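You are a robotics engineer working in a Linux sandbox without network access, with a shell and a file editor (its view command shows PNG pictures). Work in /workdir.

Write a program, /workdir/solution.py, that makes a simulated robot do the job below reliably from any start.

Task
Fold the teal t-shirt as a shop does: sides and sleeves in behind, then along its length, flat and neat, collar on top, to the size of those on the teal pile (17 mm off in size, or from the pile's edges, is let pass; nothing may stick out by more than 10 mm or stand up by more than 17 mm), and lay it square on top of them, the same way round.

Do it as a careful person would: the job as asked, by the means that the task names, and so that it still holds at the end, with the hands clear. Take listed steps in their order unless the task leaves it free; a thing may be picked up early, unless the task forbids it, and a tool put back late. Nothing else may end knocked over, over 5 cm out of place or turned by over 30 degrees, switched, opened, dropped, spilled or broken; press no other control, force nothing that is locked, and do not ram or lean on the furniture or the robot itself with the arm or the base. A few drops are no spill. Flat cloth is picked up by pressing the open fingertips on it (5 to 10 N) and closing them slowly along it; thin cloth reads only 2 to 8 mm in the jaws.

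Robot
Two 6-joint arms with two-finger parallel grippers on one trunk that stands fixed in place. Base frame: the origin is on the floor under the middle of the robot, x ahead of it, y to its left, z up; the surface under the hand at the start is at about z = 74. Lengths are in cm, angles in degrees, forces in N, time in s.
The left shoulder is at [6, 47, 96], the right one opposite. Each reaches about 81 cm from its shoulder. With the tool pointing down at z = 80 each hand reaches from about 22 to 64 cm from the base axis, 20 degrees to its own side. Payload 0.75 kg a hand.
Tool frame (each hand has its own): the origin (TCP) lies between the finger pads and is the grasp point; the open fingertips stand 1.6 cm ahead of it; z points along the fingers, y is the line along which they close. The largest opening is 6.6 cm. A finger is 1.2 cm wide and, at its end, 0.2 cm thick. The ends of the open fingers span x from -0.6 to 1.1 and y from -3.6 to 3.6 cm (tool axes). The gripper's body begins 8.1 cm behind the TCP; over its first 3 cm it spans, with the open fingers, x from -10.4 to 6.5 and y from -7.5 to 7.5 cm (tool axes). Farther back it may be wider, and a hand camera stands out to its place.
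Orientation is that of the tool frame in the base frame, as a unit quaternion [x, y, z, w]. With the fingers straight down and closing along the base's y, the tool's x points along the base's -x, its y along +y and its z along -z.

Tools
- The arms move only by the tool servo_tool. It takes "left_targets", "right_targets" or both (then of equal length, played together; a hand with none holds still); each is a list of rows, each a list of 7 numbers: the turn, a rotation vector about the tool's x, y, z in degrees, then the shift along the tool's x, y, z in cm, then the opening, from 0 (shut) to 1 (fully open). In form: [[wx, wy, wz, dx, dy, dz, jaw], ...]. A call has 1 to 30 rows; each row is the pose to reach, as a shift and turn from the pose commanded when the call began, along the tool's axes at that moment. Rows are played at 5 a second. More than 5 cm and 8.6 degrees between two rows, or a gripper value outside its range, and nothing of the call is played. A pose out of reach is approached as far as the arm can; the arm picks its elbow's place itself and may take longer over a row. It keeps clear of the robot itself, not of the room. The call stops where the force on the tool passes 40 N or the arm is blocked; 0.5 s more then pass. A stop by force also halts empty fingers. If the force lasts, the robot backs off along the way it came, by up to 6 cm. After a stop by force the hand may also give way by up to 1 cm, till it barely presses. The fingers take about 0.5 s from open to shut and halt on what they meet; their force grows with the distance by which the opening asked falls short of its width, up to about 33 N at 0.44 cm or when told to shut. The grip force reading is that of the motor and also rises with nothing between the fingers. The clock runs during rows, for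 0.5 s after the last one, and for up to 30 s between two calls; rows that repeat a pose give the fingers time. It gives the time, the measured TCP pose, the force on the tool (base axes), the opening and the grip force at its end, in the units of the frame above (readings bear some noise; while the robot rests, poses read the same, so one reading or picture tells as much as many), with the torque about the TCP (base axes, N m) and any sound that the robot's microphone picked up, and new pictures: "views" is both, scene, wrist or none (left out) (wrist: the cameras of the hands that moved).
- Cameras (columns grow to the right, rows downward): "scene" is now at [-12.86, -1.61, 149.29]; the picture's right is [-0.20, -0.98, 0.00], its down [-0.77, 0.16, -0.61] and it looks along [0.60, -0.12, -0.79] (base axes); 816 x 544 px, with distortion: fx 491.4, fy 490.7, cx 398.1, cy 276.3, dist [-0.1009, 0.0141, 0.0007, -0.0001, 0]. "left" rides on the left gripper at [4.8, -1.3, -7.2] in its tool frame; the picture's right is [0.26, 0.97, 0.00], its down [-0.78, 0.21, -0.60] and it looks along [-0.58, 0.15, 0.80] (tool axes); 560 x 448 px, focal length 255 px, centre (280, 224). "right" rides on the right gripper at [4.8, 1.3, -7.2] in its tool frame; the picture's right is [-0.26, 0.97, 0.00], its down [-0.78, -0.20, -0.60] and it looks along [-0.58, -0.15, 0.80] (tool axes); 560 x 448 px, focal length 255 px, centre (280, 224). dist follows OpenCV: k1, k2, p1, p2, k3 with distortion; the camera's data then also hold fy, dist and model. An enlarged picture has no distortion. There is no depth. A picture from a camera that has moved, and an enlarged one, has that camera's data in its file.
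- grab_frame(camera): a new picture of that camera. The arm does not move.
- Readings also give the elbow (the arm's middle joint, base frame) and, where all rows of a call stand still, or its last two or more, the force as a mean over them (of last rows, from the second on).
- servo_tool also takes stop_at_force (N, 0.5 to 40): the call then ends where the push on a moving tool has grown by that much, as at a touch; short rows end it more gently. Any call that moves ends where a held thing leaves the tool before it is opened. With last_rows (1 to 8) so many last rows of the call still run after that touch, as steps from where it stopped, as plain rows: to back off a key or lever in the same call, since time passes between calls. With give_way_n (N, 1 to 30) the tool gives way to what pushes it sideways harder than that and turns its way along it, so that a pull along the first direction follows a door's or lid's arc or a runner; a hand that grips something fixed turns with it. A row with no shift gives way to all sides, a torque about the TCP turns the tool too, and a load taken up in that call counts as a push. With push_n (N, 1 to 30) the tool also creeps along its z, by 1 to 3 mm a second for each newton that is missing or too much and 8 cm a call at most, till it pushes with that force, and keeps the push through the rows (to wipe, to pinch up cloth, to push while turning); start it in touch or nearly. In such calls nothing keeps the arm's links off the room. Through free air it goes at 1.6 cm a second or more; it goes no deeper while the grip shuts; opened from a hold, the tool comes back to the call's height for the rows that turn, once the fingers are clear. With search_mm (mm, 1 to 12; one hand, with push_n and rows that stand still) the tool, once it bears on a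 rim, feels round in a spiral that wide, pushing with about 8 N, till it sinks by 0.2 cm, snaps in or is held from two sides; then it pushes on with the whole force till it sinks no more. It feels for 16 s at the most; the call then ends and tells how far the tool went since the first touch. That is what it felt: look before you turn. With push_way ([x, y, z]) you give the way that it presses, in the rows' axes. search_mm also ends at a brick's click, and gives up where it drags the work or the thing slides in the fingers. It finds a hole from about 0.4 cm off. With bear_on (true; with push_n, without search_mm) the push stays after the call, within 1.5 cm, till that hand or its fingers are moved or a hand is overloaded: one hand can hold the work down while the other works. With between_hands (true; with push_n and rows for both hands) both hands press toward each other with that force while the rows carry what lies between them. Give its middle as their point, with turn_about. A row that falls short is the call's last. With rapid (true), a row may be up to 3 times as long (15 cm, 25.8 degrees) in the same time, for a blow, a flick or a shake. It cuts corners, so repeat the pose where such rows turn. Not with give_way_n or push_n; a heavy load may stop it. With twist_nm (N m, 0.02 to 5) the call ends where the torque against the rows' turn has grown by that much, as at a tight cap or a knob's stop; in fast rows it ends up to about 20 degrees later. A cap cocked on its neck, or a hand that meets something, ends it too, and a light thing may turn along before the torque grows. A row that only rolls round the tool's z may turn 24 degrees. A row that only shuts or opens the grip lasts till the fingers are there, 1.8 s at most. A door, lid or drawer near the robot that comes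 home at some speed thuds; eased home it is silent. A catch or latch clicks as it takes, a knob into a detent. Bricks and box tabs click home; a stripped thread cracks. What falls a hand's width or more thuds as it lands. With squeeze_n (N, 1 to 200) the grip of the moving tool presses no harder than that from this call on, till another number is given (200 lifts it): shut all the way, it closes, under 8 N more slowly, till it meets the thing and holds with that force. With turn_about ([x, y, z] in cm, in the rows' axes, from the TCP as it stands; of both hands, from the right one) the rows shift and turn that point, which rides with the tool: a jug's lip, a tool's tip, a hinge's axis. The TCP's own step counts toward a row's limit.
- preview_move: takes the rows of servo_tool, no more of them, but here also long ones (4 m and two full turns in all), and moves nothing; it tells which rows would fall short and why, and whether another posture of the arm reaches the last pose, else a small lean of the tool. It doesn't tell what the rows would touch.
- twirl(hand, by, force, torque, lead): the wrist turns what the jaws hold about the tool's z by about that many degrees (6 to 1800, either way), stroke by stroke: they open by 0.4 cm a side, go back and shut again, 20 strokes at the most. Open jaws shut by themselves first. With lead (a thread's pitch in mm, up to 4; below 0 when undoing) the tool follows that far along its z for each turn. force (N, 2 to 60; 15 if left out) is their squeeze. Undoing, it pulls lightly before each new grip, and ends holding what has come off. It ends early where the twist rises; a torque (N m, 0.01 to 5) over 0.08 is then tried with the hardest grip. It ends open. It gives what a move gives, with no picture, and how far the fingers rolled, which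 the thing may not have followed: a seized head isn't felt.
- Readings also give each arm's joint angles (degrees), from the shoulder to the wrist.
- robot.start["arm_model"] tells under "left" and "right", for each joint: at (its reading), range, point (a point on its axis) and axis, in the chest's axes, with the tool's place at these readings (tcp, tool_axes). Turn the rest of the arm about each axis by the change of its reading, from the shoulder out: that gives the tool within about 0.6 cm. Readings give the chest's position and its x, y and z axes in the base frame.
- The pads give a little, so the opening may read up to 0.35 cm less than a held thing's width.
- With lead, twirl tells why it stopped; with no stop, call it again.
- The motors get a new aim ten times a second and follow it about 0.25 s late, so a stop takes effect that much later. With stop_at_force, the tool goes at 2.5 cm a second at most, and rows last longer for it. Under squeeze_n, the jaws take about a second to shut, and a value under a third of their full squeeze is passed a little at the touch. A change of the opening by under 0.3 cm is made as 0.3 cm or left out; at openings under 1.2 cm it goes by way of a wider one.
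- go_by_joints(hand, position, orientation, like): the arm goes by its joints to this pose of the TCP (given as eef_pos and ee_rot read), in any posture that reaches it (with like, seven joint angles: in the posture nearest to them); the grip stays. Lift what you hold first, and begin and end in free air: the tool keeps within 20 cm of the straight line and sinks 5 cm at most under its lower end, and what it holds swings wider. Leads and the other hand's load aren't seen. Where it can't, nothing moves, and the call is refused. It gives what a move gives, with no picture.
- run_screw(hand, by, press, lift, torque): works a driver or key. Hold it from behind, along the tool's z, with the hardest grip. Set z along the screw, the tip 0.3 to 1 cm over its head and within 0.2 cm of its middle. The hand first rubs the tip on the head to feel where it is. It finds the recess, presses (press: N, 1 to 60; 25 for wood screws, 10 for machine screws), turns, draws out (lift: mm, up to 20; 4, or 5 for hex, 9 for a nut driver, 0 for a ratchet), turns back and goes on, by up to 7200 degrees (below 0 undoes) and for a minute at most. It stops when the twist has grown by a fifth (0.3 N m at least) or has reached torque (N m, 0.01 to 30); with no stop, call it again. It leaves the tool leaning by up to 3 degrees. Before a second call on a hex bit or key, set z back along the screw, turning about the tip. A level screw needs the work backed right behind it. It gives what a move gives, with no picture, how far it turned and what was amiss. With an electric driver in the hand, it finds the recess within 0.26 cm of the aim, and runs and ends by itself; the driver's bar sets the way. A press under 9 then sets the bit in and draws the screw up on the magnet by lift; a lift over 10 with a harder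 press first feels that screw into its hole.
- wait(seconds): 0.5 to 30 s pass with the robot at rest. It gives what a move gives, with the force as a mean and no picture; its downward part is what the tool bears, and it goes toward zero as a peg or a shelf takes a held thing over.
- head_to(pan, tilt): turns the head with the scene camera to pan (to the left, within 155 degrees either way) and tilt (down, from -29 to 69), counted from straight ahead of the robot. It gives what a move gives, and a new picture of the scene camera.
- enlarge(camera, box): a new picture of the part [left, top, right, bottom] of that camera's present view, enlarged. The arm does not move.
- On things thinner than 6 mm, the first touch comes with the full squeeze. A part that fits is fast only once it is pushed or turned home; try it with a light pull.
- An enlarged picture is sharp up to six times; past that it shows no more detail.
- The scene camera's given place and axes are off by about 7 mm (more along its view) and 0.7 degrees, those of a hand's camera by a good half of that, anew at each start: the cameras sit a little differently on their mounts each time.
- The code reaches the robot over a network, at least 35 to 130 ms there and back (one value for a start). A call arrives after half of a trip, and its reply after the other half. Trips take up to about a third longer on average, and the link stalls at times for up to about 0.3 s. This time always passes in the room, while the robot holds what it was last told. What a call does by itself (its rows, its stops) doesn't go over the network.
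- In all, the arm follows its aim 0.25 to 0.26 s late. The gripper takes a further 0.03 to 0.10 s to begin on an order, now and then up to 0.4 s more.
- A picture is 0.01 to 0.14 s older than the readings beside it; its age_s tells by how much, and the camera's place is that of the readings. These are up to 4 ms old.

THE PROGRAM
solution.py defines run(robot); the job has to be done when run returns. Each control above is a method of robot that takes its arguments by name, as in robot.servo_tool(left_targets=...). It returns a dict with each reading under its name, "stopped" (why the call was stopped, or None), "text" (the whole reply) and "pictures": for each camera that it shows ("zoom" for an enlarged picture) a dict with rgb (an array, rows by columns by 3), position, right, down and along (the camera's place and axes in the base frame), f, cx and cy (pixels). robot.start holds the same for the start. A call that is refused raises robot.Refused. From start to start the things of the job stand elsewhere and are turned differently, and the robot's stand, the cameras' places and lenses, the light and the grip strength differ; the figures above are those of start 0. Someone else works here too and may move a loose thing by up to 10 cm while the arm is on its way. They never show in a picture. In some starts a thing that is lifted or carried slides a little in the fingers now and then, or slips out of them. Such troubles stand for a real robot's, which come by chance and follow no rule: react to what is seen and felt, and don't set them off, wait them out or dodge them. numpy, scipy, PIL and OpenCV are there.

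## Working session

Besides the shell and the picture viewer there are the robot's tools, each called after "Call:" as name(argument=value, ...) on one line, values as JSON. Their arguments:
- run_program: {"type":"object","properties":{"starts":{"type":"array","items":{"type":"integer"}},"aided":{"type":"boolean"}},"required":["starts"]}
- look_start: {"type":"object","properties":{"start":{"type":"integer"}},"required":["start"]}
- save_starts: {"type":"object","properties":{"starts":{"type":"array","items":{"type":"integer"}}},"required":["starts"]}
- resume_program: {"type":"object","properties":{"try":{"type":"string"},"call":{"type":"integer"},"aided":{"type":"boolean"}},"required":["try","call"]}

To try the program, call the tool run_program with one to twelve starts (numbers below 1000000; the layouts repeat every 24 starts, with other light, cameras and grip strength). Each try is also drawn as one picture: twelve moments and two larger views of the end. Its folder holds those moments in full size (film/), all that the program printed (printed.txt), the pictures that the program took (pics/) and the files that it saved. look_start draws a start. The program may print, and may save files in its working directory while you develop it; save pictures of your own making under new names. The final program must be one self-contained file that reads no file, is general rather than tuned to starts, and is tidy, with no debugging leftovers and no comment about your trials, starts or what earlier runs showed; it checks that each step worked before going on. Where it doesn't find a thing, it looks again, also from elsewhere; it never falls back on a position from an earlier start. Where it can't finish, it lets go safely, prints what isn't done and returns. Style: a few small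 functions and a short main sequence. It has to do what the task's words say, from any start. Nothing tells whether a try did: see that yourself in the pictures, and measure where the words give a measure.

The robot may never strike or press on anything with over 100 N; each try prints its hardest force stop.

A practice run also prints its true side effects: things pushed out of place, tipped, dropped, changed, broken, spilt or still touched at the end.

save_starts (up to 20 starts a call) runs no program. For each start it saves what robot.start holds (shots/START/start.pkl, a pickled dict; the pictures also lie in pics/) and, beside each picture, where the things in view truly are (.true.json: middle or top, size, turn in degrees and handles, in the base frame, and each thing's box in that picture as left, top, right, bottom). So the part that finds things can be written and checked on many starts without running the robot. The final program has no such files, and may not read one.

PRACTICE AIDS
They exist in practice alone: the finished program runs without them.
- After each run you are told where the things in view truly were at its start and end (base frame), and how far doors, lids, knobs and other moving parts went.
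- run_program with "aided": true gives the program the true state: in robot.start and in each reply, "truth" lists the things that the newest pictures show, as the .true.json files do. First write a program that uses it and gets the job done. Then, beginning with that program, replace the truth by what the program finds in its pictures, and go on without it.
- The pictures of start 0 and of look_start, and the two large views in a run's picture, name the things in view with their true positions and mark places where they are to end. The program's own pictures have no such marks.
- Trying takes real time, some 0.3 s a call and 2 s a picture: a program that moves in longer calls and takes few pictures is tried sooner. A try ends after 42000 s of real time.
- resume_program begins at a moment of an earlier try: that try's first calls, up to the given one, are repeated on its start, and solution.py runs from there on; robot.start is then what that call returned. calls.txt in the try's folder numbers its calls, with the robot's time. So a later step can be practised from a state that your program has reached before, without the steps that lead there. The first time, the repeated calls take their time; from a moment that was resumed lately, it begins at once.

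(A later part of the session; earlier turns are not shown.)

View /workdir/tmp/a.jpg

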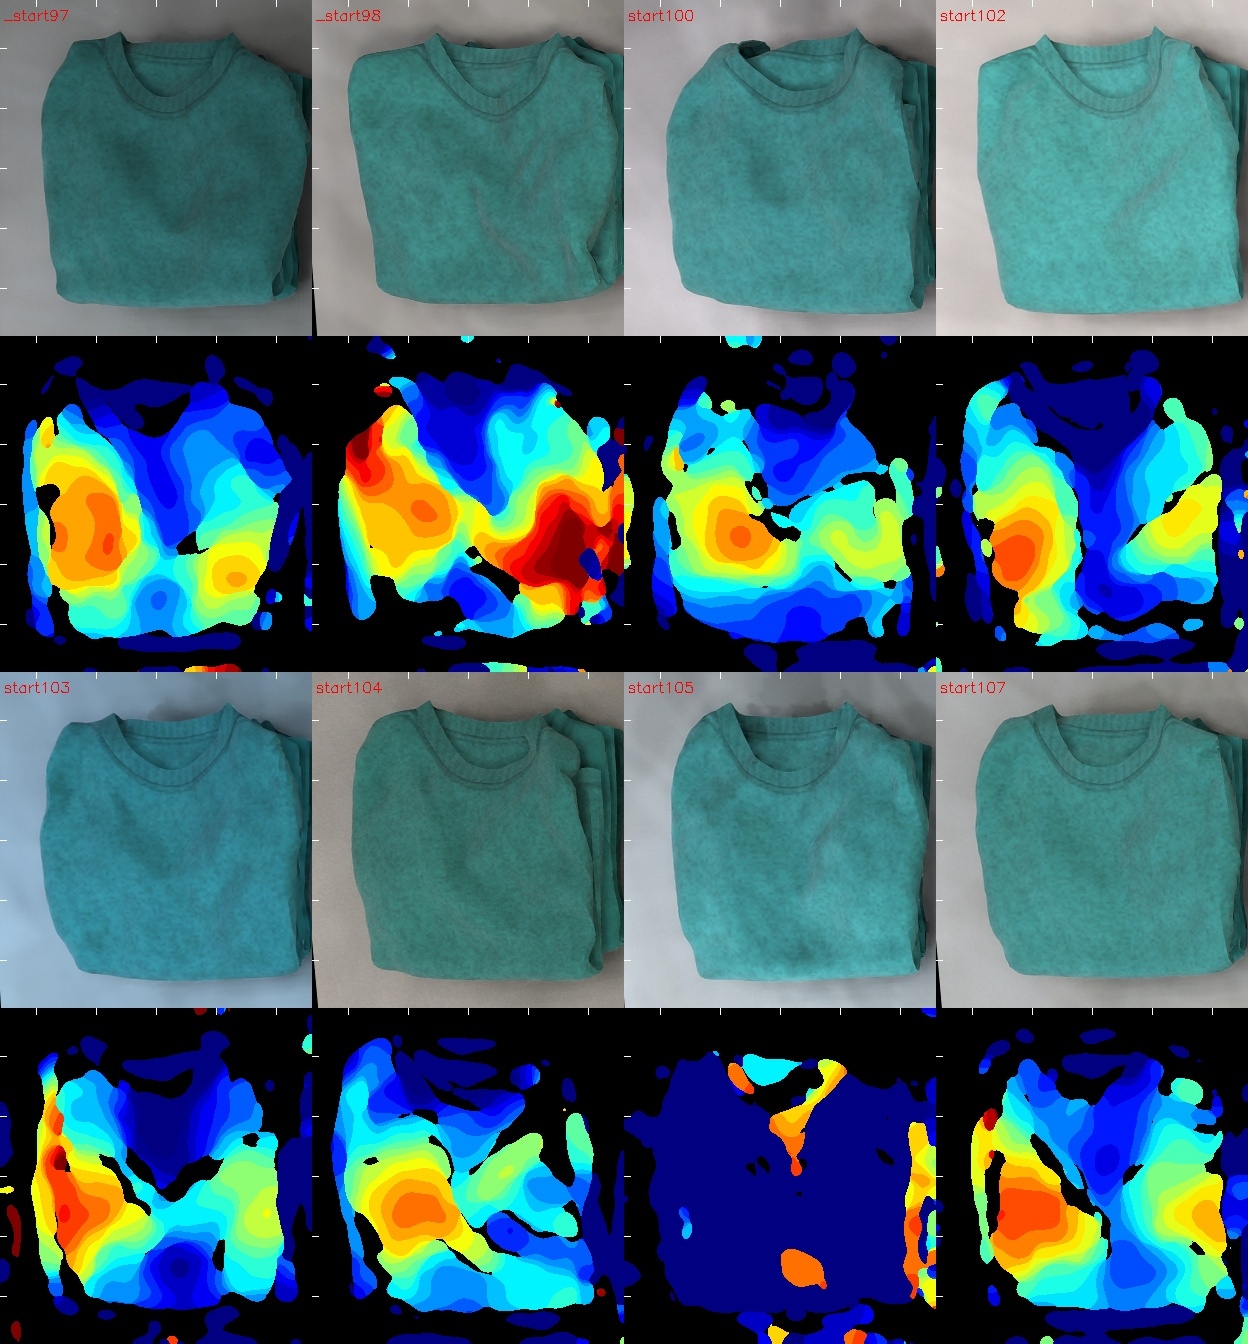

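```bash
cd /workdir && wc -l dev/main.py dev/aids.txt && sed -n 1,330p dev/main.py
```

```text
 1108 dev/main.py
   44 dev/aids.txt
 1152 total
"""Folds the teal t-shirt as a shop does and lays it square on the teal pile."""
import cv2
import numpy as np
from scipy.ndimage import map_coordinates
from scipy.optimize import least_squares
from scipy.spatial.transform import Rotation

TABLE = 74.0
SHOULDER = {"left": np.array([6.0, 47.0, 96.0]), "right": np.array([6.0, -47.0, 96.0])}
PARK = {"left": (24, 64, 112), "right": (24, -64, 112)}
HAND, TIP, JAW, REACH, FAST = 20.0, 1.6, 6.6, 58.5, 9.0
SCALE, FAR, NEAR, LEFT, RIGHT = 10, 92, 18, 66, -70
UP = np.array([0.0, 0.0, 1.0])
SIDE = {"left": 1, "right": -1}


class Trouble(Exception):
    """A step did not work out."""


def need(fine, otherwise):
    if not fine:
        raise Trouble(otherwise)


# ---------------------------------------------------------------- geometry

def norm(v):
    return np.linalg.norm(v, axis=-1)


def unit(v):
    return np.asarray(v, float) / (norm(v) + 1e-9)


def way(degrees):
    return np.array([np.cos(np.radians(degrees)), np.sin(np.radians(degrees))])


def angle(v):
    return np.degrees(np.arctan2(v[1], v[0]))


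def wrap(degrees, period=360):
    return (degrees + period / 2) % period - period / 2


def at(xy, height):
    return np.array([xy[0], xy[1], TABLE + height])


def turn(axis, degrees):
    return Rotation.from_rotvec(np.asarray(axis, float) * degrees, degrees=True).as_matrix()


def tool(yaw, lean=0.0):
    """Fingers down, closing across the direction yaw and leaning toward it."""
    return turn(UP, yaw) @ turn([0, -1, 0], lean) @ np.diag([-1.0, 1.0, -1.0])


def bearing(hand, p):
    return angle(np.asarray(p)[:2] - SHOULDER[hand][:2])


def within_reach(hand, tip, R):
    """The pose nearest to the one asked for that the arm reaches, by leaning the tool outward."""
    out = tip - SHOULDER[hand]
    far = min(norm(out), REACH + HAND + TIP - 0.3)
    out = unit(out)
    need = np.arccos(np.clip((far ** 2 + (HAND + TIP) ** 2 - REACH ** 2) / (2 * far * (HAND + TIP)), -1, 1))
    excess = np.arccos(np.clip(out @ R[:, 2], -1, 1)) - need
    if excess > 0:
        R = turn(unit(np.cross(R[:, 2], out)), np.degrees(excess)) @ R
    return SHOULDER[hand] + far * out, R


def leg(hand, start, goal):
    """The poses from one waypoint to the next, as a function of the fraction covered."""
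    p, (q, Q) = start[0], within_reach(hand, np.asarray(goal[0], float), goal[1])
    R, Q = turn(UP, -bearing(hand, p)) @ start[1], turn(UP, -bearing(hand, q)) @ Q
    spin = Rotation.from_matrix(R.T @ Q).as_rotvec(degrees=True)

    def pose(t):
        place = p + (q - p) * t
        return *within_reach(hand, place, turn(UP, bearing(hand, place)) @ R @ turn(spin, t)), goal[2]
    return pose


def give(hand, place, force):
    """How far the soft joints yield to a force on the fingertips."""
    out = np.append(place[:2] - SHOULDER[hand][:2], 0)
    axes = np.array([unit(out), np.cross(UP, unit(out)), UP])
    return axes @ force * [1 / 12, out @ out / 18000, out @ out / 40000] @ axes


def tilted(R, toward, degrees):
    """The orientation with the wrist leaning toward a direction, so that the fingers trail."""
    return turn(np.append(way(toward + 90), 0), degrees) @ R


def pinch_pose(hand, xy, out, tilt=0.0, facing=None, least=0):
    """A reachable orientation that closes nearly along the direction out, and the direction that it gets.

    The fingertips are level but for the tilt, which lowers the one on that side."""
    options = []
    for yaw in bearing(hand, xy) + np.arange(-88, 89, 2):
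        closing = out + wrap(yaw + 90 - out, 180)
        for lean in range(least, 46, 2):
            R = tilted(tool(yaw, lean), closing, tilt)
            if norm(at(xy, 0) - (HAND + TIP) * R[:, 2] - SHOULDER[hand]) < REACH - 0.4:
                backward = facing is not None and abs(wrap(closing + facing - yaw)) > 90
                options.append((abs(closing - out) + lean + 4 * max(0, lean - 28), R @ turn(UP, 180 * backward), closing))
                break
    need(options, "the cloth is out of reach")
    return min(options, key=lambda o: o[0])[1:]


# -------------------------------------------------------------------- arms

class Arms:
    """Moves the fingertips along waypoints (place, orientation, opening) in the base frame."""

    def __init__(self, robot):
        self.robot, self.reply = robot, robot.start
        self.offset = {h: np.zeros(3) for h in SHOULDER}
        self.aim = {h: (*self.pose(h), float(self.opening(h) > 1.5)) for h in SHOULDER}
        self.astray, self.closing = set(), {}

    def pose(self, hand):
        R = Rotation.from_quat(self.reply[hand + "_ee_rot"]).as_matrix()
        return self.reply[hand + "_eef_pos"] + TIP * R[:, 2] + self.offset[hand], R

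    def place(self, hand):
        return self.aim[hand][0][:2]

    def opening(self, hand):
        return self.reply[hand + "_opening"]

    def holds(self, hand):
        return self.aim[hand][2] == 0 and self.opening(hand) > 0.06

    def sample(self, paths, step):
        """Rows along the waypoints, each as long as the step and the servo allow."""
        rows, ts, most = [self.aim], np.linspace(0, 1, 41), max(7.6, 1.7 * step)
        for goals in zip(*paths.values()):
            legs = {h: leg(h, rows[-1][h], goal) for h, goal in zip(paths, goals)}
            cost = np.max([[max(norm(q - TIP * Q[:, 2] - p + TIP * R[:, 2]) / step,
                                np.degrees(Rotation.from_matrix(R.T @ Q).magnitude()) / most)
                            for (p, R, _), (q, Q, _) in zip(poses, poses[1:])]
                           for poses in ([pose(t) for t in ts] for pose in legs.values())], 0)
            spent = np.append(0, np.cumsum(cost + 1e-9))
            for t in np.interp(np.linspace(0, spent[-1], int(np.ceil(spent[-1])) + 1)[1:], spent, ts):
                rows.append({h: pose(t) for h, pose in legs.items()})
        return rows[1:]

    def move(self, paths, step=4.4, **options):
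        """Plays the paths together; tells whether they ran to their end."""
        rows = self.sample(paths, step)
        for i in range(0, len(rows), 30):
            targets = {}
            for h in paths:
                p, R, _ = self.aim[h]
                targets[h + "_targets"] = [
                    [*Rotation.from_matrix(R.T @ Q).as_rotvec(degrees=True).tolist(),
                     *(R.T @ (q - TIP * Q[:, 2] - p + TIP * R[:, 2])).tolist(), float(jaw)]
                    for q, Q, jaw in (row[h] for row in rows[i:i + 30])]
            self.reply = self.robot.servo_tool(**targets, rapid=step > 4.5, **options)
            self.aim.update(rows[i:i + 30][-1])
            log("move", self, paths)
            if self.reply["stopped"] or "short by" in self.reply["text"]:
                missed = any(norm(self.pose(h)[0] - self.aim[h][0]) > 4 for h in paths)
                self.aim.update({h: (*self.pose(h), self.aim[h][2]) for h in paths})
                self.astray.update(paths)
                if self.reply["stopped"] or missed:
                    return False
        return True

    def shifted(self, hand, by, jaw=None):
        p, R, now = self.aim[hand]
        return p + by, R, now if jaw is None else jaw

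    def settle(self, *hands):
        """Makes up for the distance by which the hands trail their aims."""
        self.move({h: [self.shifted(h, np.clip(self.aim[h][0] - self.pose(h)[0], -1.5, 1.5))] for h in hands})

    def park(self, *hands):
        """Takes the open hands out of the picture, by the joints where the aim is no longer known."""
        home = {h: (np.array(PARK[h], float), tool(bearing(h, PARK[h])), 1) for h in hands}
        rise = {h: (at(self.place(h), max(self.aim[h][0][2] - TABLE, 18)), self.aim[h][1], 1) for h in hands}
        self.move({h: [rise[h], home[h]] for h in hands}, step=FAST)
        for h in self.astray & set(hands):
            p, R, _ = home[h]
            try:
                self.reply = self.robot.go_by_joints(hand=h, position=(p - TIP * R[:, 2] - self.offset[h]).tolist(),
                                                     orientation=Rotation.from_matrix(R).as_quat().tolist())
            except self.robot.Refused:
                log("REFUSED park")
                continue
            self.aim[h] = home[h]
            self.astray.discard(h)

    def press(self, poses, force):
        """Sets the fingertips down at each hand's waypoint and presses them on with about that force."""
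        self.move({h: [(at(self.place(h), max(self.aim[h][0][2] - TABLE, 14)), self.aim[h][1], jaw),
                       (p + 13 * UP, R, jaw), (p + 8 * UP, R, jaw)] for h, (p, R, jaw) in poses.items()}, step=FAST)
        self.move({h: [(p + height * UP, R, jaw) for height in (4.5, 2.6, 1.8)] for h, (p, R, jaw) in poses.items()})
        soft = {h: give(h, p, UP)[2] for h, (p, _, _) in poses.items()}
        lag = {h: np.clip(self.pose(h)[0] - self.aim[h][0], [-2, -2, -2], [2, 2, 0.9]) for h in poses}
        self.move({h: [(p - lag[h] - force * soft[h] * UP, R, jaw)] for h, (p, R, jaw) in poses.items()}, step=1.8)
        for _ in range(3):
            lack = {h: force - self.reply[h + "_ft_force"][2] for h in poses}
            light = {h: [self.shifted(h, -(0.2 + min(lack[h], 6) * soft[h]) * UP)] for h in poses if lack[h] > 2.5}
            if light:
                self.move(light)

    def pinch(self, spots, force, opening=4.6, floor=0.0):
        """Pinches the cloth up between fingers that close on each hand's (place, direction)."""
        poses = {}
        for h, (xy, closing) in spots.items():
            R, self.closing[h] = pinch_pose(h, xy, closing)
            poses[h] = at(xy, floor + 0.25 + 1.1 * norm(R[:2, 2])), R, opening / JAW
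        self.press(poses, force)
        self.move({h: [self.shifted(h, 0, 0)] for h in spots})
        self.raise_grip({h: pose[0] for h, pose in poses.items()})

    def gather(self, spots, force, opening=4.8, tilt=0.0, floor=0.0, facing=None, leans=None):
        """Takes all layers of an edge: a finger pins each hand's place, the other sweeps in from its direction."""
        poses, sweep = {}, {}
        for h, (xy, out) in spots.items():
            R, self.closing[h] = pinch_pose(h, xy + way(out) * opening / 2, out, tilt, facing, leans[h] if leans else 0)
            sweep[h] = opening / 2 * np.sign(R[:2, 1] @ way(out))
            poses[h] = at(xy, floor + 0.3 + 1.1 * abs(R[2, 0])) + sweep[h] * R[:, 1], R, opening / JAW
        self.press(poses, force)
        self.move({h: [self.shifted(h, -t * sweep[h] * self.aim[h][1][:, 1] - give(h, self.aim[h][0], 4 * np.append(
            way(self.closing[h]), 0)), opening / JAW * jaw) for t, jaw in ((0.2, 0.9), (0.5, 0.6), (0.8, 0.28), (0.9, 0))]
            for h in spots})
        self.raise_grip({h: at(xy, floor + 0.5) for h, (xy, _) in spots.items()})

    def raise_grip(self, places):
        self.move({h: [(p + height * UP, self.aim[h][1], 0) for height in (1.0, 2.5)] for h, p in places.items()})

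    def carry(self, paths, step=4.4):
        """Plays the paths with cloth in the hands, and makes sure that it is still there."""
        need(self.move(paths, step) and all(map(self.holds, paths)), "the cloth slipped out, or an arm was stopped")

    def release(self, *hands, toward=None, stroke=3.0):
        """Lets go and leaves; a held edge is stroked over in the direction given for its hand."""
        on = {h: np.append(way(toward[h]), 0) if h in (toward or {}) else np.zeros(3) for h in hands}
        self.move({h: [self.shifted(h, by, 0.45) for by in (0, 0.1 * on[h], stroke / 2 * on[h], stroke * on[h] + UP,
                                                          stroke * on[h] + 7 * UP)] for h in hands})
        self.park(*hands)

    def upright(self, hand, xy, spin=0.0, toward=0.0, lean=0.0):
        """The hand's orientation at xy, turned by spin, and leaning toward a direction as far as it may."""
        yaw, ahead = angle(self.aim[hand][1][:2, 1]) - 90 + spin, bearing(hand, xy)
        lean = np.clip(min(norm(xy - SHOULDER[hand][:2]) / 2.2, 2.8 * (xy[0] - 25)), 0, lean)
        return tilted(tool(ahead + np.clip(wrap(yaw - ahead), -145, 145)), toward, lean)


# ------------------------------------------------------------------ camera

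def project(picture, points):
    seen = (np.asarray(points, float) - picture["position"]) @ np.array(
        [picture["right"], picture["down"], picture["along"]]).T
    x, y = seen[..., 0] / seen[..., 2], seen[..., 1] / seen[..., 2]
    k1, k2 = picture.get("dist", (0, 0))[:2]
    r = x * x + y * y
    gain = picture["f"] * (1 + k1 * r + k2 * r * r)
    return np.stack([gain * x + picture["cx"], gain * y + picture["cy"]], -1)


def corrected(picture, error):
    axes = np.array([picture["right"], picture["down"], picture["along"]])
    right, down, along = Rotation.from_rotvec(error[:3], degrees=True).as_matrix() @ axes
    return dict(picture, position=picture["position"] + error[3:6] @ axes, right=right, down=down, along=along)


def teal(rgb):
    r, g, b = cv2.GaussianBlur(rgb, (3, 3), 0).astype(np.float32).transpose(2, 0, 1)
    return ((g + b) * 0.39 - r > 4) & (b > 0.7 * g) & (b < 1.25 * g)


def to_table(pixels):
    return np.array([FAR, LEFT]) - np.asarray(pixels, float)[..., ::-1] / SCALE


def to_map(xy):
    return (np.array([FAR, LEFT]) - np.asarray(xy, float))[..., ::-1] * SCALE


FINGER = np.array([(0, 3.35, 0), (0, 3.45, 0)] + [(x, y, -5) for x in (-2.7, 0.9) for y in (3.35, 5.7)])


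def find_fingers(picture, middle, R):
    """How clearly the two dark wedges of the open fingers show, and the pixel half way between their tips."""
    light = np.log(np.maximum(picture["rgb"].max(2), 150 * teal(picture["rgb"])) + 10, dtype=np.float32)
    shape, near = np.zeros((2, *light.shape), np.uint8)
    for side in (-1, 1):
        corners = np.int32(project(picture, middle + (FINGER * [1, side, 1]) @ R.T).round())
        cv2.fillConvexPoly(shape, cv2.convexHull(corners), 1)
        cv2.circle(near, corners[0], int(picture["f"] / 60), 1, -1)
    near &= cv2.dilate(shape, np.ones((19, 19)))
    x, y, w, h = cv2.boundingRect(near)
    kernel = np.float32((near > shape) / np.sum(near > shape) - (near & shape) / np.sum(near & shape))
    _, contrast, _, place = cv2.minMaxLoc(cv2.matchTemplate(light, kernel[y:y + h, x:x + w], cv2.TM_CCORR))
    return contrast, *(project(picture, middle) + place - [x, y])


class Eye:
    """The head camera, matched to the arms by looking at their fingertips."""

    def __init__(self, robot):
        self.robot, self.error, self.pan = robot, np.zeros(12), None
        self.turn_to(0)

    def turn_to(self, pan):
        if pan != self.pan:
            self.pan, self.scene = pan, self.robot.head_to(pan=pan, tilt=50)["pictures"]["scene"]

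    def picture(self, points):
        """An enlarged picture that takes in these points."""
        pixels = project(corrected(self.scene, self.error), points)
        box = np.clip([pixels.min(0), pixels.max(0)], 0, self.scene["rgb"].shape[1::-1]).ravel()
        reply = self.robot.enlarge(camera="scene", box=box.tolist())
        self.reply = reply  # dev
        return corrected(reply["pictures"]["zoom"], self.error)

    def views(self):
        """The table from straight above, SCALE pixels to the centimetre: seen straight ahead, then from other sides."""
        xy = to_table(np.stack(np.meshgrid(np.arange((LEFT - RIGHT) * SCALE), np.arange((FAR - NEAR) * SCALE)), -1))
```

```bash
cd /workdir && sed -n 330,720p dev/main.py
```

```text
        xy = to_table(np.stack(np.meshgrid(np.arange((LEFT - RIGHT) * SCALE), np.arange((FAR - NEAR) * SCALE)), -1))
        for pan in (0, -20, 20):
            self.turn_to(pan)
            picture = self.picture([at((x, y), 0) for x in (22, 88) for y in (-62, 62)])
            pixels = project(picture, np.dstack([xy, np.full(xy.shape[:2], TABLE + 0.3)])).astype(np.float32)
            yield cv2.remap(picture["rgb"], pixels[..., 0], pixels[..., 1], cv2.INTER_LINEAR)

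    def raised(self, outline, height):
        """Where an outline in such a view truly lies if it is that high above the table."""
        camera = corrected(self.scene, self.error)["position"]
        return outline + (camera[:2] - outline) * (height - 0.3) / (camera[2] - TABLE)

    def sight(self, arms, hand, xy):
        """Holds the fingertips over a place; gives where they are read to be, their picture and their pixel in it."""
        R = tool(angle(np.subtract(xy, self.scene["position"][:2])))
        arms.move({hand: [(at(xy, height), R, 1) for height in (15, 10, 10)]})
        p, R = arms.pose(hand)
        middle = p + 0.9 * R[:, 0]
        picture = self.picture([p + [a, b, c] for a in (-4, 4) for b in (-9, 9) for c in (0, 3)])
        _, *pixel = max(find_fingers(picture, middle, R @ turn([a, 0, c], 4)) for a in (-1, 0, 1) for c in (-1, 0, 1))
        return hand, middle, picture, pixel

    def calibrate(self, arms):
        """Finds by how much the camera and each hand are off their readings."""
        sights = []
        for hand, places in (("left", [(33, 42), (60, 44), (52, 19), (33, 20), (35, 7)]),
                             ("right", [(31, 0), (45, -9), (56, -24), (38, -38)])):
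            sights += [self.sight(arms, hand, xy) for xy in places]
            arms.park(hand)

        def gaps(e):
            return np.array([(project(corrected(picture, e), middle + (e[6:9] if hand == "left" else e[9:])) - pixel)
                             * 90 / picture["f"] for hand, middle, picture, pixel in sights])

        for loss in ("soft_l1", "cauchy"):
            self.error = least_squares(lambda e: np.append(gaps(e) / 0.15, e / np.repeat([0.9, 0.9, 0.4, 0.4], 3)),
                                       self.error, loss=loss, f_scale=1.5).x
        dump("cal", sights, self.error, gaps(self.error))
        log("cal", self.error, norm(gaps(self.error)))
        need(np.sum(norm(gaps(self.error)) < 0.6) > 5, "the fingertips cannot be made out")
        for hand, offset in (("left", self.error[6:9]), ("right", self.error[9:])):
            arms.offset[hand] = offset * [1, 1, 0]
            arms.aim[hand] = arms.shifted(hand, arms.offset[hand])


def outlines(mask, least=60):
    mask = cv2.morphologyEx(mask.astype(np.uint8), cv2.MORPH_OPEN, np.ones((5, 5)))
    found = cv2.findContours(mask, cv2.RETR_EXTERNAL, cv2.CHAIN_APPROX_NONE)[0]
    return [to_table(c[:, 0]) for c in sorted(found, key=cv2.contourArea, reverse=True)
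            if cv2.contourArea(c) > least * SCALE ** 2]


def area(outline):
    return cv2.contourArea(np.float32(outline))


def filled(outline, grow=0.0):
    mask = np.zeros(((FAR - NEAR) * SCALE, (LEFT - RIGHT) * SCALE), np.uint8)
    pixels = [np.int32(np.round(to_map(outline)))]
    cv2.fillPoly(mask, pixels, 1)
    if grow:
        cv2.polylines(mask, pixels, True, 1, int(2 * grow * SCALE))
    return mask > 0


def squareness(outline):
    return area(outline) / np.prod(cv2.minAreaRect(np.float32(outline))[1])


def pieces(mask):
    """The outlines of the teal things, even where two of them touch."""
    parts = outlines(mask, 150)
    if len(parts) == 1:
        mask = filled(parts[0])
        depth = cv2.distanceTransform(mask.astype(np.uint8), cv2.DIST_L2, 5)
        for core in np.arange(1, 9, 0.25):
            cores = outlines(depth > core * SCALE, 2)
            if len(cores) > 1:
                a, b = (cv2.distanceTransform(np.uint8(~filled(c)), cv2.DIST_L2, 5) for c in cores[:2])
                parts = outlines(mask & (a < b))[:1] + outlines(mask & (a > b))[:1]
                break
    return parts


def inward(outline, point):
    return unit(outline[norm(outline - point) < 4.5].mean(0) - point)


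# ------------------------------------------------------------------- shirt

HALF = np.array([(0, -1.0), (2.8, -0.7), (5, 0), (6, -1.1), (14, -3.7), (20, -7.2), (25.2, -10.6), (19.8, -19.3),
                 (16.4, -17.7), (16.3, -43.5), (0, -43.5)])
WIDTH, LENGTH, PILE, LADEN = 18.6, 22.4, 4.2, 9.4


def along(half, step=0.5):
    """Evenly spaced points round a shape given by its right half, and its outward normals there."""
    polygon, points, normals = np.vstack([half, half[-2:0:-1] * [-1, 1]]), [], []
    for a, b in zip(polygon, np.roll(polygon, -1, 0)):
        count = max(1, int(norm(b - a) / step))
        points.extend(a + (b - a) * (np.arange(count)[:, None] + 0.5) / count)
        normals.extend([way(angle(b - a) + 90)] * count)
    return np.array(points), np.array(normals)


EDGE, NORMALS = along(HALF)
YOKE = (EDGE[:, 1] > -9) & (EDGE[:, 0] > -8) & (EDGE[:, 0] < 14)
SLEEVE = (EDGE[:, 1] > -19.4) & (EDGE[:, 0] > 16.5) & (NORMALS[:, 0] > 0)
CORNER = norm(EDGE - HALF[-2]) < 10


class Frame:
    """Places on a flat thing: across it to the right, and along it toward its collar."""

    def __init__(self, origin, heading):
        self.origin, self.heading = np.array(origin, float), heading
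        self.axes = np.array([way(heading - 90), way(heading)])

    def __call__(self, *place):
        return self.origin + np.squeeze(place) @ self.axes

    def local(self, xy):
        return (xy - self.origin) @ self.axes.T


def edge_distance(outline):
    """Distance from the outline, negative inside, as a function of places on the table."""
    mask = np.uint8(filled(outline))
    field = (cv2.distanceTransform(1 - mask, cv2.DIST_L2, 5) - cv2.distanceTransform(mask, cv2.DIST_L2, 5)) / SCALE
    return lambda xy: map_coordinates(field, np.moveaxis(to_map(xy), -1, 0)[::-1], order=1, mode="nearest")


def refit(outline, frame, points, normals):
    """The frame moved so that these points of the shape lie on the outline, and which of them then do."""
    distance = edge_distance(outline)

    def gaps(frame):
        place, out = frame(points), 0.5 * normals @ frame.axes
        return np.where(distance(place + out) - distance(place - out) > 0.6, distance(place), 9)

    for slack in (2.5, 1.5, 1.0):
        near = points[np.abs(gaps(frame)) < slack]
        if len(near) > 5:
            start = np.array([*frame.origin, frame.heading])
            best = least_squares(lambda v: np.append(distance(Frame(v[:2], v[2])(near)), 0.1 * (v - start)), start,
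                                 loss="soft_l1", f_scale=0.3, diff_step=1e-3).x
            frame = Frame(best[:2], best[2])
    return frame, np.abs(gaps(frame)) < 0.9


def match(outline, part, guess, shift, spin):
    """The frame near the guess in which this part of the shirt's edge follows the outline, and the share that does."""
    points, normals, distance = EDGE[part], NORMALS[part], edge_distance(outline)
    anchor = points[norm(points - points.mean(0)).argmin()]
    away = norm(outline[::4] - guess(anchor))
    places, best = outline[::4][away < max(shift, away.min() + 1)], (np.inf,)
    for heading in guess.heading + np.arange(-spin, spin + 1, 3):
        frame = Frame((0, 0), heading)
        cost = sum(np.minimum(abs(distance(places[:, None] + frame(points - depth * normals - anchor)) + depth), 1.2)
                   for depth in (0, 1.2)).mean(1)
        if cost.min() < best[0]:
            best = cost.min(), Frame(places[cost.argmin()] - frame(anchor), heading)
    frame, on_edge = refit(outline, best[1], points, normals)
    return frame, on_edge.mean()


def seams(view):
    """How much darker than its surroundings each pixel is."""
    grey = np.log(view[..., 1:].mean(2).astype(np.float32) + 5)
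    return cv2.GaussianBlur(grey, (0, 0), 4) - cv2.GaussianBlur(grey, (0, 0), 1.2)


def neckline(view, frame):
    """How clearly the deep neckline of the front shows."""
    t = np.linspace(-0.95, 0.95, 40)
    arc, dark = np.stack([6 * np.sin(t), -1.2 - 5.8 * np.cos(t)], -1), seams(view)
    return max(np.median(map_coordinates(dark, to_map(frame(arc + [a, b])).T[::-1], order=1))
               for a in np.arange(-0.8, 0.9, 0.2) for b in np.arange(-1, 1.1, 0.1))


def rim(local, across):
    """How far a shape reaches forward at these places across it."""
    return np.array([max(local[abs(local[:, 0] - u) < 0.3, 1], default=0) for u in across])


def rectangle(outline, heading=None):
    """The middle of a folded shirt, headed as near to the heading as it lies, or else toward its collar's notch."""
    middle, _, side = cv2.minAreaRect(np.float32(outline))
    if heading is not None:
        return Frame(middle, heading + wrap(side - heading, 90))

    def notch(frame):
        ends = rim(frame.local(outline), np.arange(-7, 7.1, 0.5))
        return min(ends[:9].max(), ends[-9:].max()) - ends[10:19].min()
    return max((Frame(middle, wrap(side + 90 * k)) for k in range(4)), key=notch)


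class FlatShirt:
    """How the yoke, the far sleeve and the far hem corner of a spread shirt lie."""

    def __init__(self, view, outline):
        whole, _ = match(outline, YOKE | SLEEVE, Frame((43, 41), 84), 16, 24)
        self.top, top = match(outline, YOKE, whole, 4, 9)
        self.low, low = match(outline, CORNER, whole, 16, 39)
        self.sleeve, sleeve = match(outline, SLEEVE, self.top, 7, 21)
        corner = self.top.local(self.low(HALF[-2]))
        self.outline, self.face_up = outline, neckline(view, self.top) > 0.026
        self.spread = top > 0.72 and low > 0.72 and norm(corner - HALF[-2]) < 15 and corner[1] < -35.5
        self.neat = (min(top, low, sleeve) > 0.8 and abs(self.low.heading - self.top.heading) < 6.5
                     and area(outline) > 1070 and self.top.local(outline)[:, 0].min() > -12.5)
        log("flat", self.top.origin, np.array([self.top.heading, self.low.heading, self.sleeve.heading, top, low, sleeve]), corner - HALF[-2], "face %.3f" % neckline(view, self.top), "umin %.1f" % self.top.local(outline)[:, 0].min(), self.spread, self.neat)


def breadth(local, side, rows):
    """How far a shape reaches out to one side at these places along it."""
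    return rim(local[:, ::-1] * [1, side], rows)


class Strip:
    """The shirt with both sides folded in: its frame, which begins at the collar, and its size."""

    def __init__(self, outline, heading):
        frame = Frame(outline.mean(0), heading)
        for _ in range(2):
            local = frame.local(outline)
            rows = np.arange(local[:, 1].min() + 3.5, local[:, 1].max() - 4)
            (b, near), (c, far) = (np.polyfit(rows, side * breadth(local, side, rows), 1) for side in (-1, 1))
            frame = Frame(frame((near + far) / 2, 0), frame.heading - np.degrees(np.arctan((b + c) / 2)))
        self.frame = Frame(frame(0, frame.local(outline)[:, 1].max()), frame.heading)
        self.local = local = self.frame.local(outline)
        self.width, self.length = far - near, np.median(rim(-local, np.arange(-6, 7)))
        bulge = abs(local[:, 0]) - self.width / 2 - 0.7 * ((local[:, 0] > 0) & (local[:, 1] > -10))
        self.neat = 17 < self.width < 20.2 and self.length > 41.3 and bulge.max() < 1.6
        log("strip", self.frame.origin, np.array([self.frame.heading, self.length, self.width, bulge.max()]), self.neat, breadth(local, -1, -np.arange(3, 43, 3)).round(1), breadth(local, 1, -np.arange(3, 43, 3)).round(1))

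    def collar_end(self):
        """Points on the outline of the collar end, and their outward normals."""
        points = self.local[::5]
        normals = (np.roll(points, -2, 0) - np.roll(points, 2, 0))[:, ::-1] * [1, -1]
        normals *= np.sign(np.sum(normals * (points - points.mean(0)))) / (norm(normals)[:, None] + 1e-9)
        return points[points[:, 1] > -11], normals[points[:, 1] > -11]


# ------------------------------------------------------------------- scene

class Scene:
    """The arms, the camera, and the shirt and the pile as they were last seen."""

    def __init__(self, robot, arms):
        self.arms, self.eye, self.height = arms, Eye(robot), PILE
        self.eye.calibrate(arms)
        for view in self.eye.views():
            found = sorted(pieces(teal(view))[:2], key=squareness)
            if len(found) == 2:
                self.shirt, self.pile_outline = found
                self.pile = self.home = rectangle(self.eye.raised(self.pile_outline, PILE / 2))
                dump("start", view, found, self.eye.error, self.eye.scene["position"], self.eye.reply.get("truth"), robot.start.get("truth"))
                log("home", self.home.origin, self.home.heading, self.eye.error)
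                return
        raise Trouble("the shirt and the pile cannot be told apart")

    def spot_pile(self, mask, guess, square):
        """Takes note of the pile if it shows whole near the guess."""
        for seen in outlines(mask, 360):
            outline = self.eye.raised(seen, self.height / 2)
            frame = rectangle(outline, guess.heading if self.height > PILE else None)
            log("  pile?", frame.origin, np.array([frame.heading, area(outline), squareness(outline)]))
            if area(outline) < 370 + 35 * self.height and squareness(outline) > square:
                if norm(frame.origin - guess.origin) < 15 or self.height == PILE and squareness(outline) > 0.88:
                    self.pile, self.pile_outline = frame, seen
                    return True
        return False

    def find_pile(self, guess):
        for view in self.eye.views():
            mask = teal(view)
            if (self.spot_pile(mask, guess, 0.8 if self.height == PILE else 0.68)
                    or self.spot_pile(mask & ~filled(self.shirt, 0.8), guess, 0.75)):
                return self.pile
        raise Trouble("the pile cannot be made out")

    def look(self, height=0.3):
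        """The outline of the shirt beside the pile. The pile's place follows where someone else puts it."""
        for self.view in self.eye.views():
            mask, was = teal(self.view), self.pile
            if not self.arms.holds("right") and self.spot_pile(mask, was, 0.87) and was is self.home:
                self.home = self.pile
            if norm(self.pile.origin - was.origin) > 1.5: log("PILE MOVED", self.pile.origin - was.origin)  # dev
            mask &= ~filled(self.pile_outline, 0.7)
            mask &= ~filled(self.pile_outline, 3) | (cv2.morphologyEx(np.uint8(mask), cv2.MORPH_OPEN, np.ones((18, 18))) > 0)
            for self.shirt in outlines(mask)[:1]:
                note(self)  # dev
                return self.eye.raised(self.shirt, height)
        raise Trouble("the shirt cannot be seen")

    def look_at_both(self):
        """The outline of the pile together with the shirt that lies on it."""
        for self.view in self.eye.views():
            for self.shirt in sorted(outlines(teal(self.view), 300), key=lambda o: norm(o - self.pile.origin).min())[:1]:
                note(self)  # dev
                return self.eye.raised(self.shirt, 0.6)
        raise Trouble("the shirt cannot be seen")

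    def take(self, grip, spots, **options):
        """Grips the shirt at each hand's (place, direction); after a miss, deeper and more firmly."""
        for force in (7, 9.5, 12):
            grip(spots, force, **options)
            spots = {h: (xy + unit(self.shirt.mean(0) - xy), closing)
                     for h, (xy, closing) in spots.items() if not self.arms.holds(h)}
            if not spots:
                return
            log("MISS", list(spots))
            self.arms.move({h: [self.arms.shifted(h, by * UP, 0.7) for by in (0, 6)] for h in spots})
        raise Trouble("the fingers miss the cloth")


# -------------------------------------------------------------------- pile

ASIDE, STATION, CLEAR = Frame((42, -22), -89), Frame((38.8, -9.2), -89), np.array([44, -33])


def slide(arms, start, goal):
    """Presses the right hand's open fingertips on the bare pile and leads it to the goal; tells how far it got.

    The pile follows a turn of the wrist only while it slides, so a short way gets loops."""
    spin, gap, toward = goal.heading - start.heading, goal.origin - start.origin, angle(CLEAR - start.origin)
    far = max(start, goal, key=lambda frame: norm(frame.origin - SHOULDER["right"][:2]))
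    inside = SHOULDER["right"][:2] - far.origin
    spot = far.local(far.origin + np.clip(norm(inside) - 54, 0, 6) * unit(inside))
    yaw = bearing("right", start.origin + gap / 2) - spin / 2
    loops = np.ceil(max(0, abs(spin) / 2 - norm(gap)) / 25)

    def frame(t):
        bulge = 4 * (way(toward) - way(toward + 360 * loops * t))
        return Frame(start.origin + t * gap + bulge, start.heading + t * spin)

    def waypoint(t, lag):
        return at(frame(t)(spot), PILE) + lag, tool(yaw + t * spin), 1.0

    arms.press({"right": (*within_reach("right", *waypoint(0, 0)[:2]), 1.0)}, 11)
    lag = arms.aim["right"][0] - waypoint(0, 0)[0]
    stages = int(np.ceil((norm(gap) + 25 * loops + abs(spin) / 8) / 8))
    for stage in range(stages):
        lag -= 0.5 * np.clip(11 - arms.reply["right_ft_force"][2], -8, 8) * give("right", arms.aim["right"][0], UP)
        if not arms.move({"right": [waypoint((stage + k / 4) / stages, lag) for k in (1, 2, 3, 4)]}, step=2.6):
            break
    arms.move({"right": [arms.shifted("right", by * UP) for by in (2, 7)]})
    arms.park("right")
    return frame((stage + 1) / stages)


def slide_pile(scene, goal, cm, degrees):
    """Slides the bare pile to within so much of the goal."""
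    for left in range(6, -1, -1):
        pile = scene.find_pile(scene.pile)
        gap, spin = goal.origin - pile.origin, wrap(goal.heading - pile.heading)
        log("pile", pile.origin, round(pile.heading, 1), "off", gap, round(spin, 1))
        if norm(gap) < cm and abs(spin) < degrees:
            return
        need(left, "the pile does not slide")
        spin *= 1.15 * (abs(spin) > degrees / 2)
        scene.pile = slide(scene.arms, pile, Frame(goal.origin + 0.3 * unit(gap), pile.heading + spin))


PUSHES = np.array([(hand, face, ahead, curve) for hand in (-1, 1) for face in (0, 90, 180, 270)
                   for ahead in (2.5, 4, 6, 8, 10, 12, 15, 18, 22) for curve in (-2.7, -2.2, -1.1, 0, 1.1, 2.2, 2.7)
                   if face % 180 or abs(curve) < 2.5]).T


def pushed(middle, heading, push, t, back=0.0):
    """The pile's middle and heading part way through a push, and the fingertips' place; places are complex numbers.

    A push is the hand's side, the direction on the pile, the length, and the turn for each centimetre."""
    _, face, ahead, curve = push
    depth = np.where(face % 180, WIDTH, LENGTH) / 2 + 0.7
    half_way, now = (np.exp(1j * np.radians(heading + face + k * t * ahead * curve)) for k in (0.5, 1))
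    middle = middle + t * ahead * half_way
    return middle, heading + t * ahead * curve, middle - now * (depth + back + 2.1j * curve)


def possible(middle, heading):
    """Which pushes keep the pile on the free table, and let the hand lean away from the shirt on it."""
    fine = True
    for t, back in ((0, 3), (0, 0), (0.5, 0), (1, 0)):
        there, turned, tips = pushed(middle, heading, PUSHES, t, back)
        toward, axis = np.exp(1j * np.radians(turned + PUSHES[1])), np.exp(1j * np.radians(turned))
        out = (tips - 6 - 47j * PUSHES[0]) / toward
        wrist = out - np.clip(out.real, 4 - 2 * back, 11) - 1j * np.clip(out.imag, -4.2, 4.2)
        fine &= (abs(wrist) < REACH - 0.4) & (tips.real > 26.5 + (3 - back) * np.maximum(toward.real, 0))
        fine &= (there.real - 11.4 * abs(axis.real) - 9.4 * abs(axis.imag) > 23.5) & (there.imag > -48) | (t == 0)
    return fine
```

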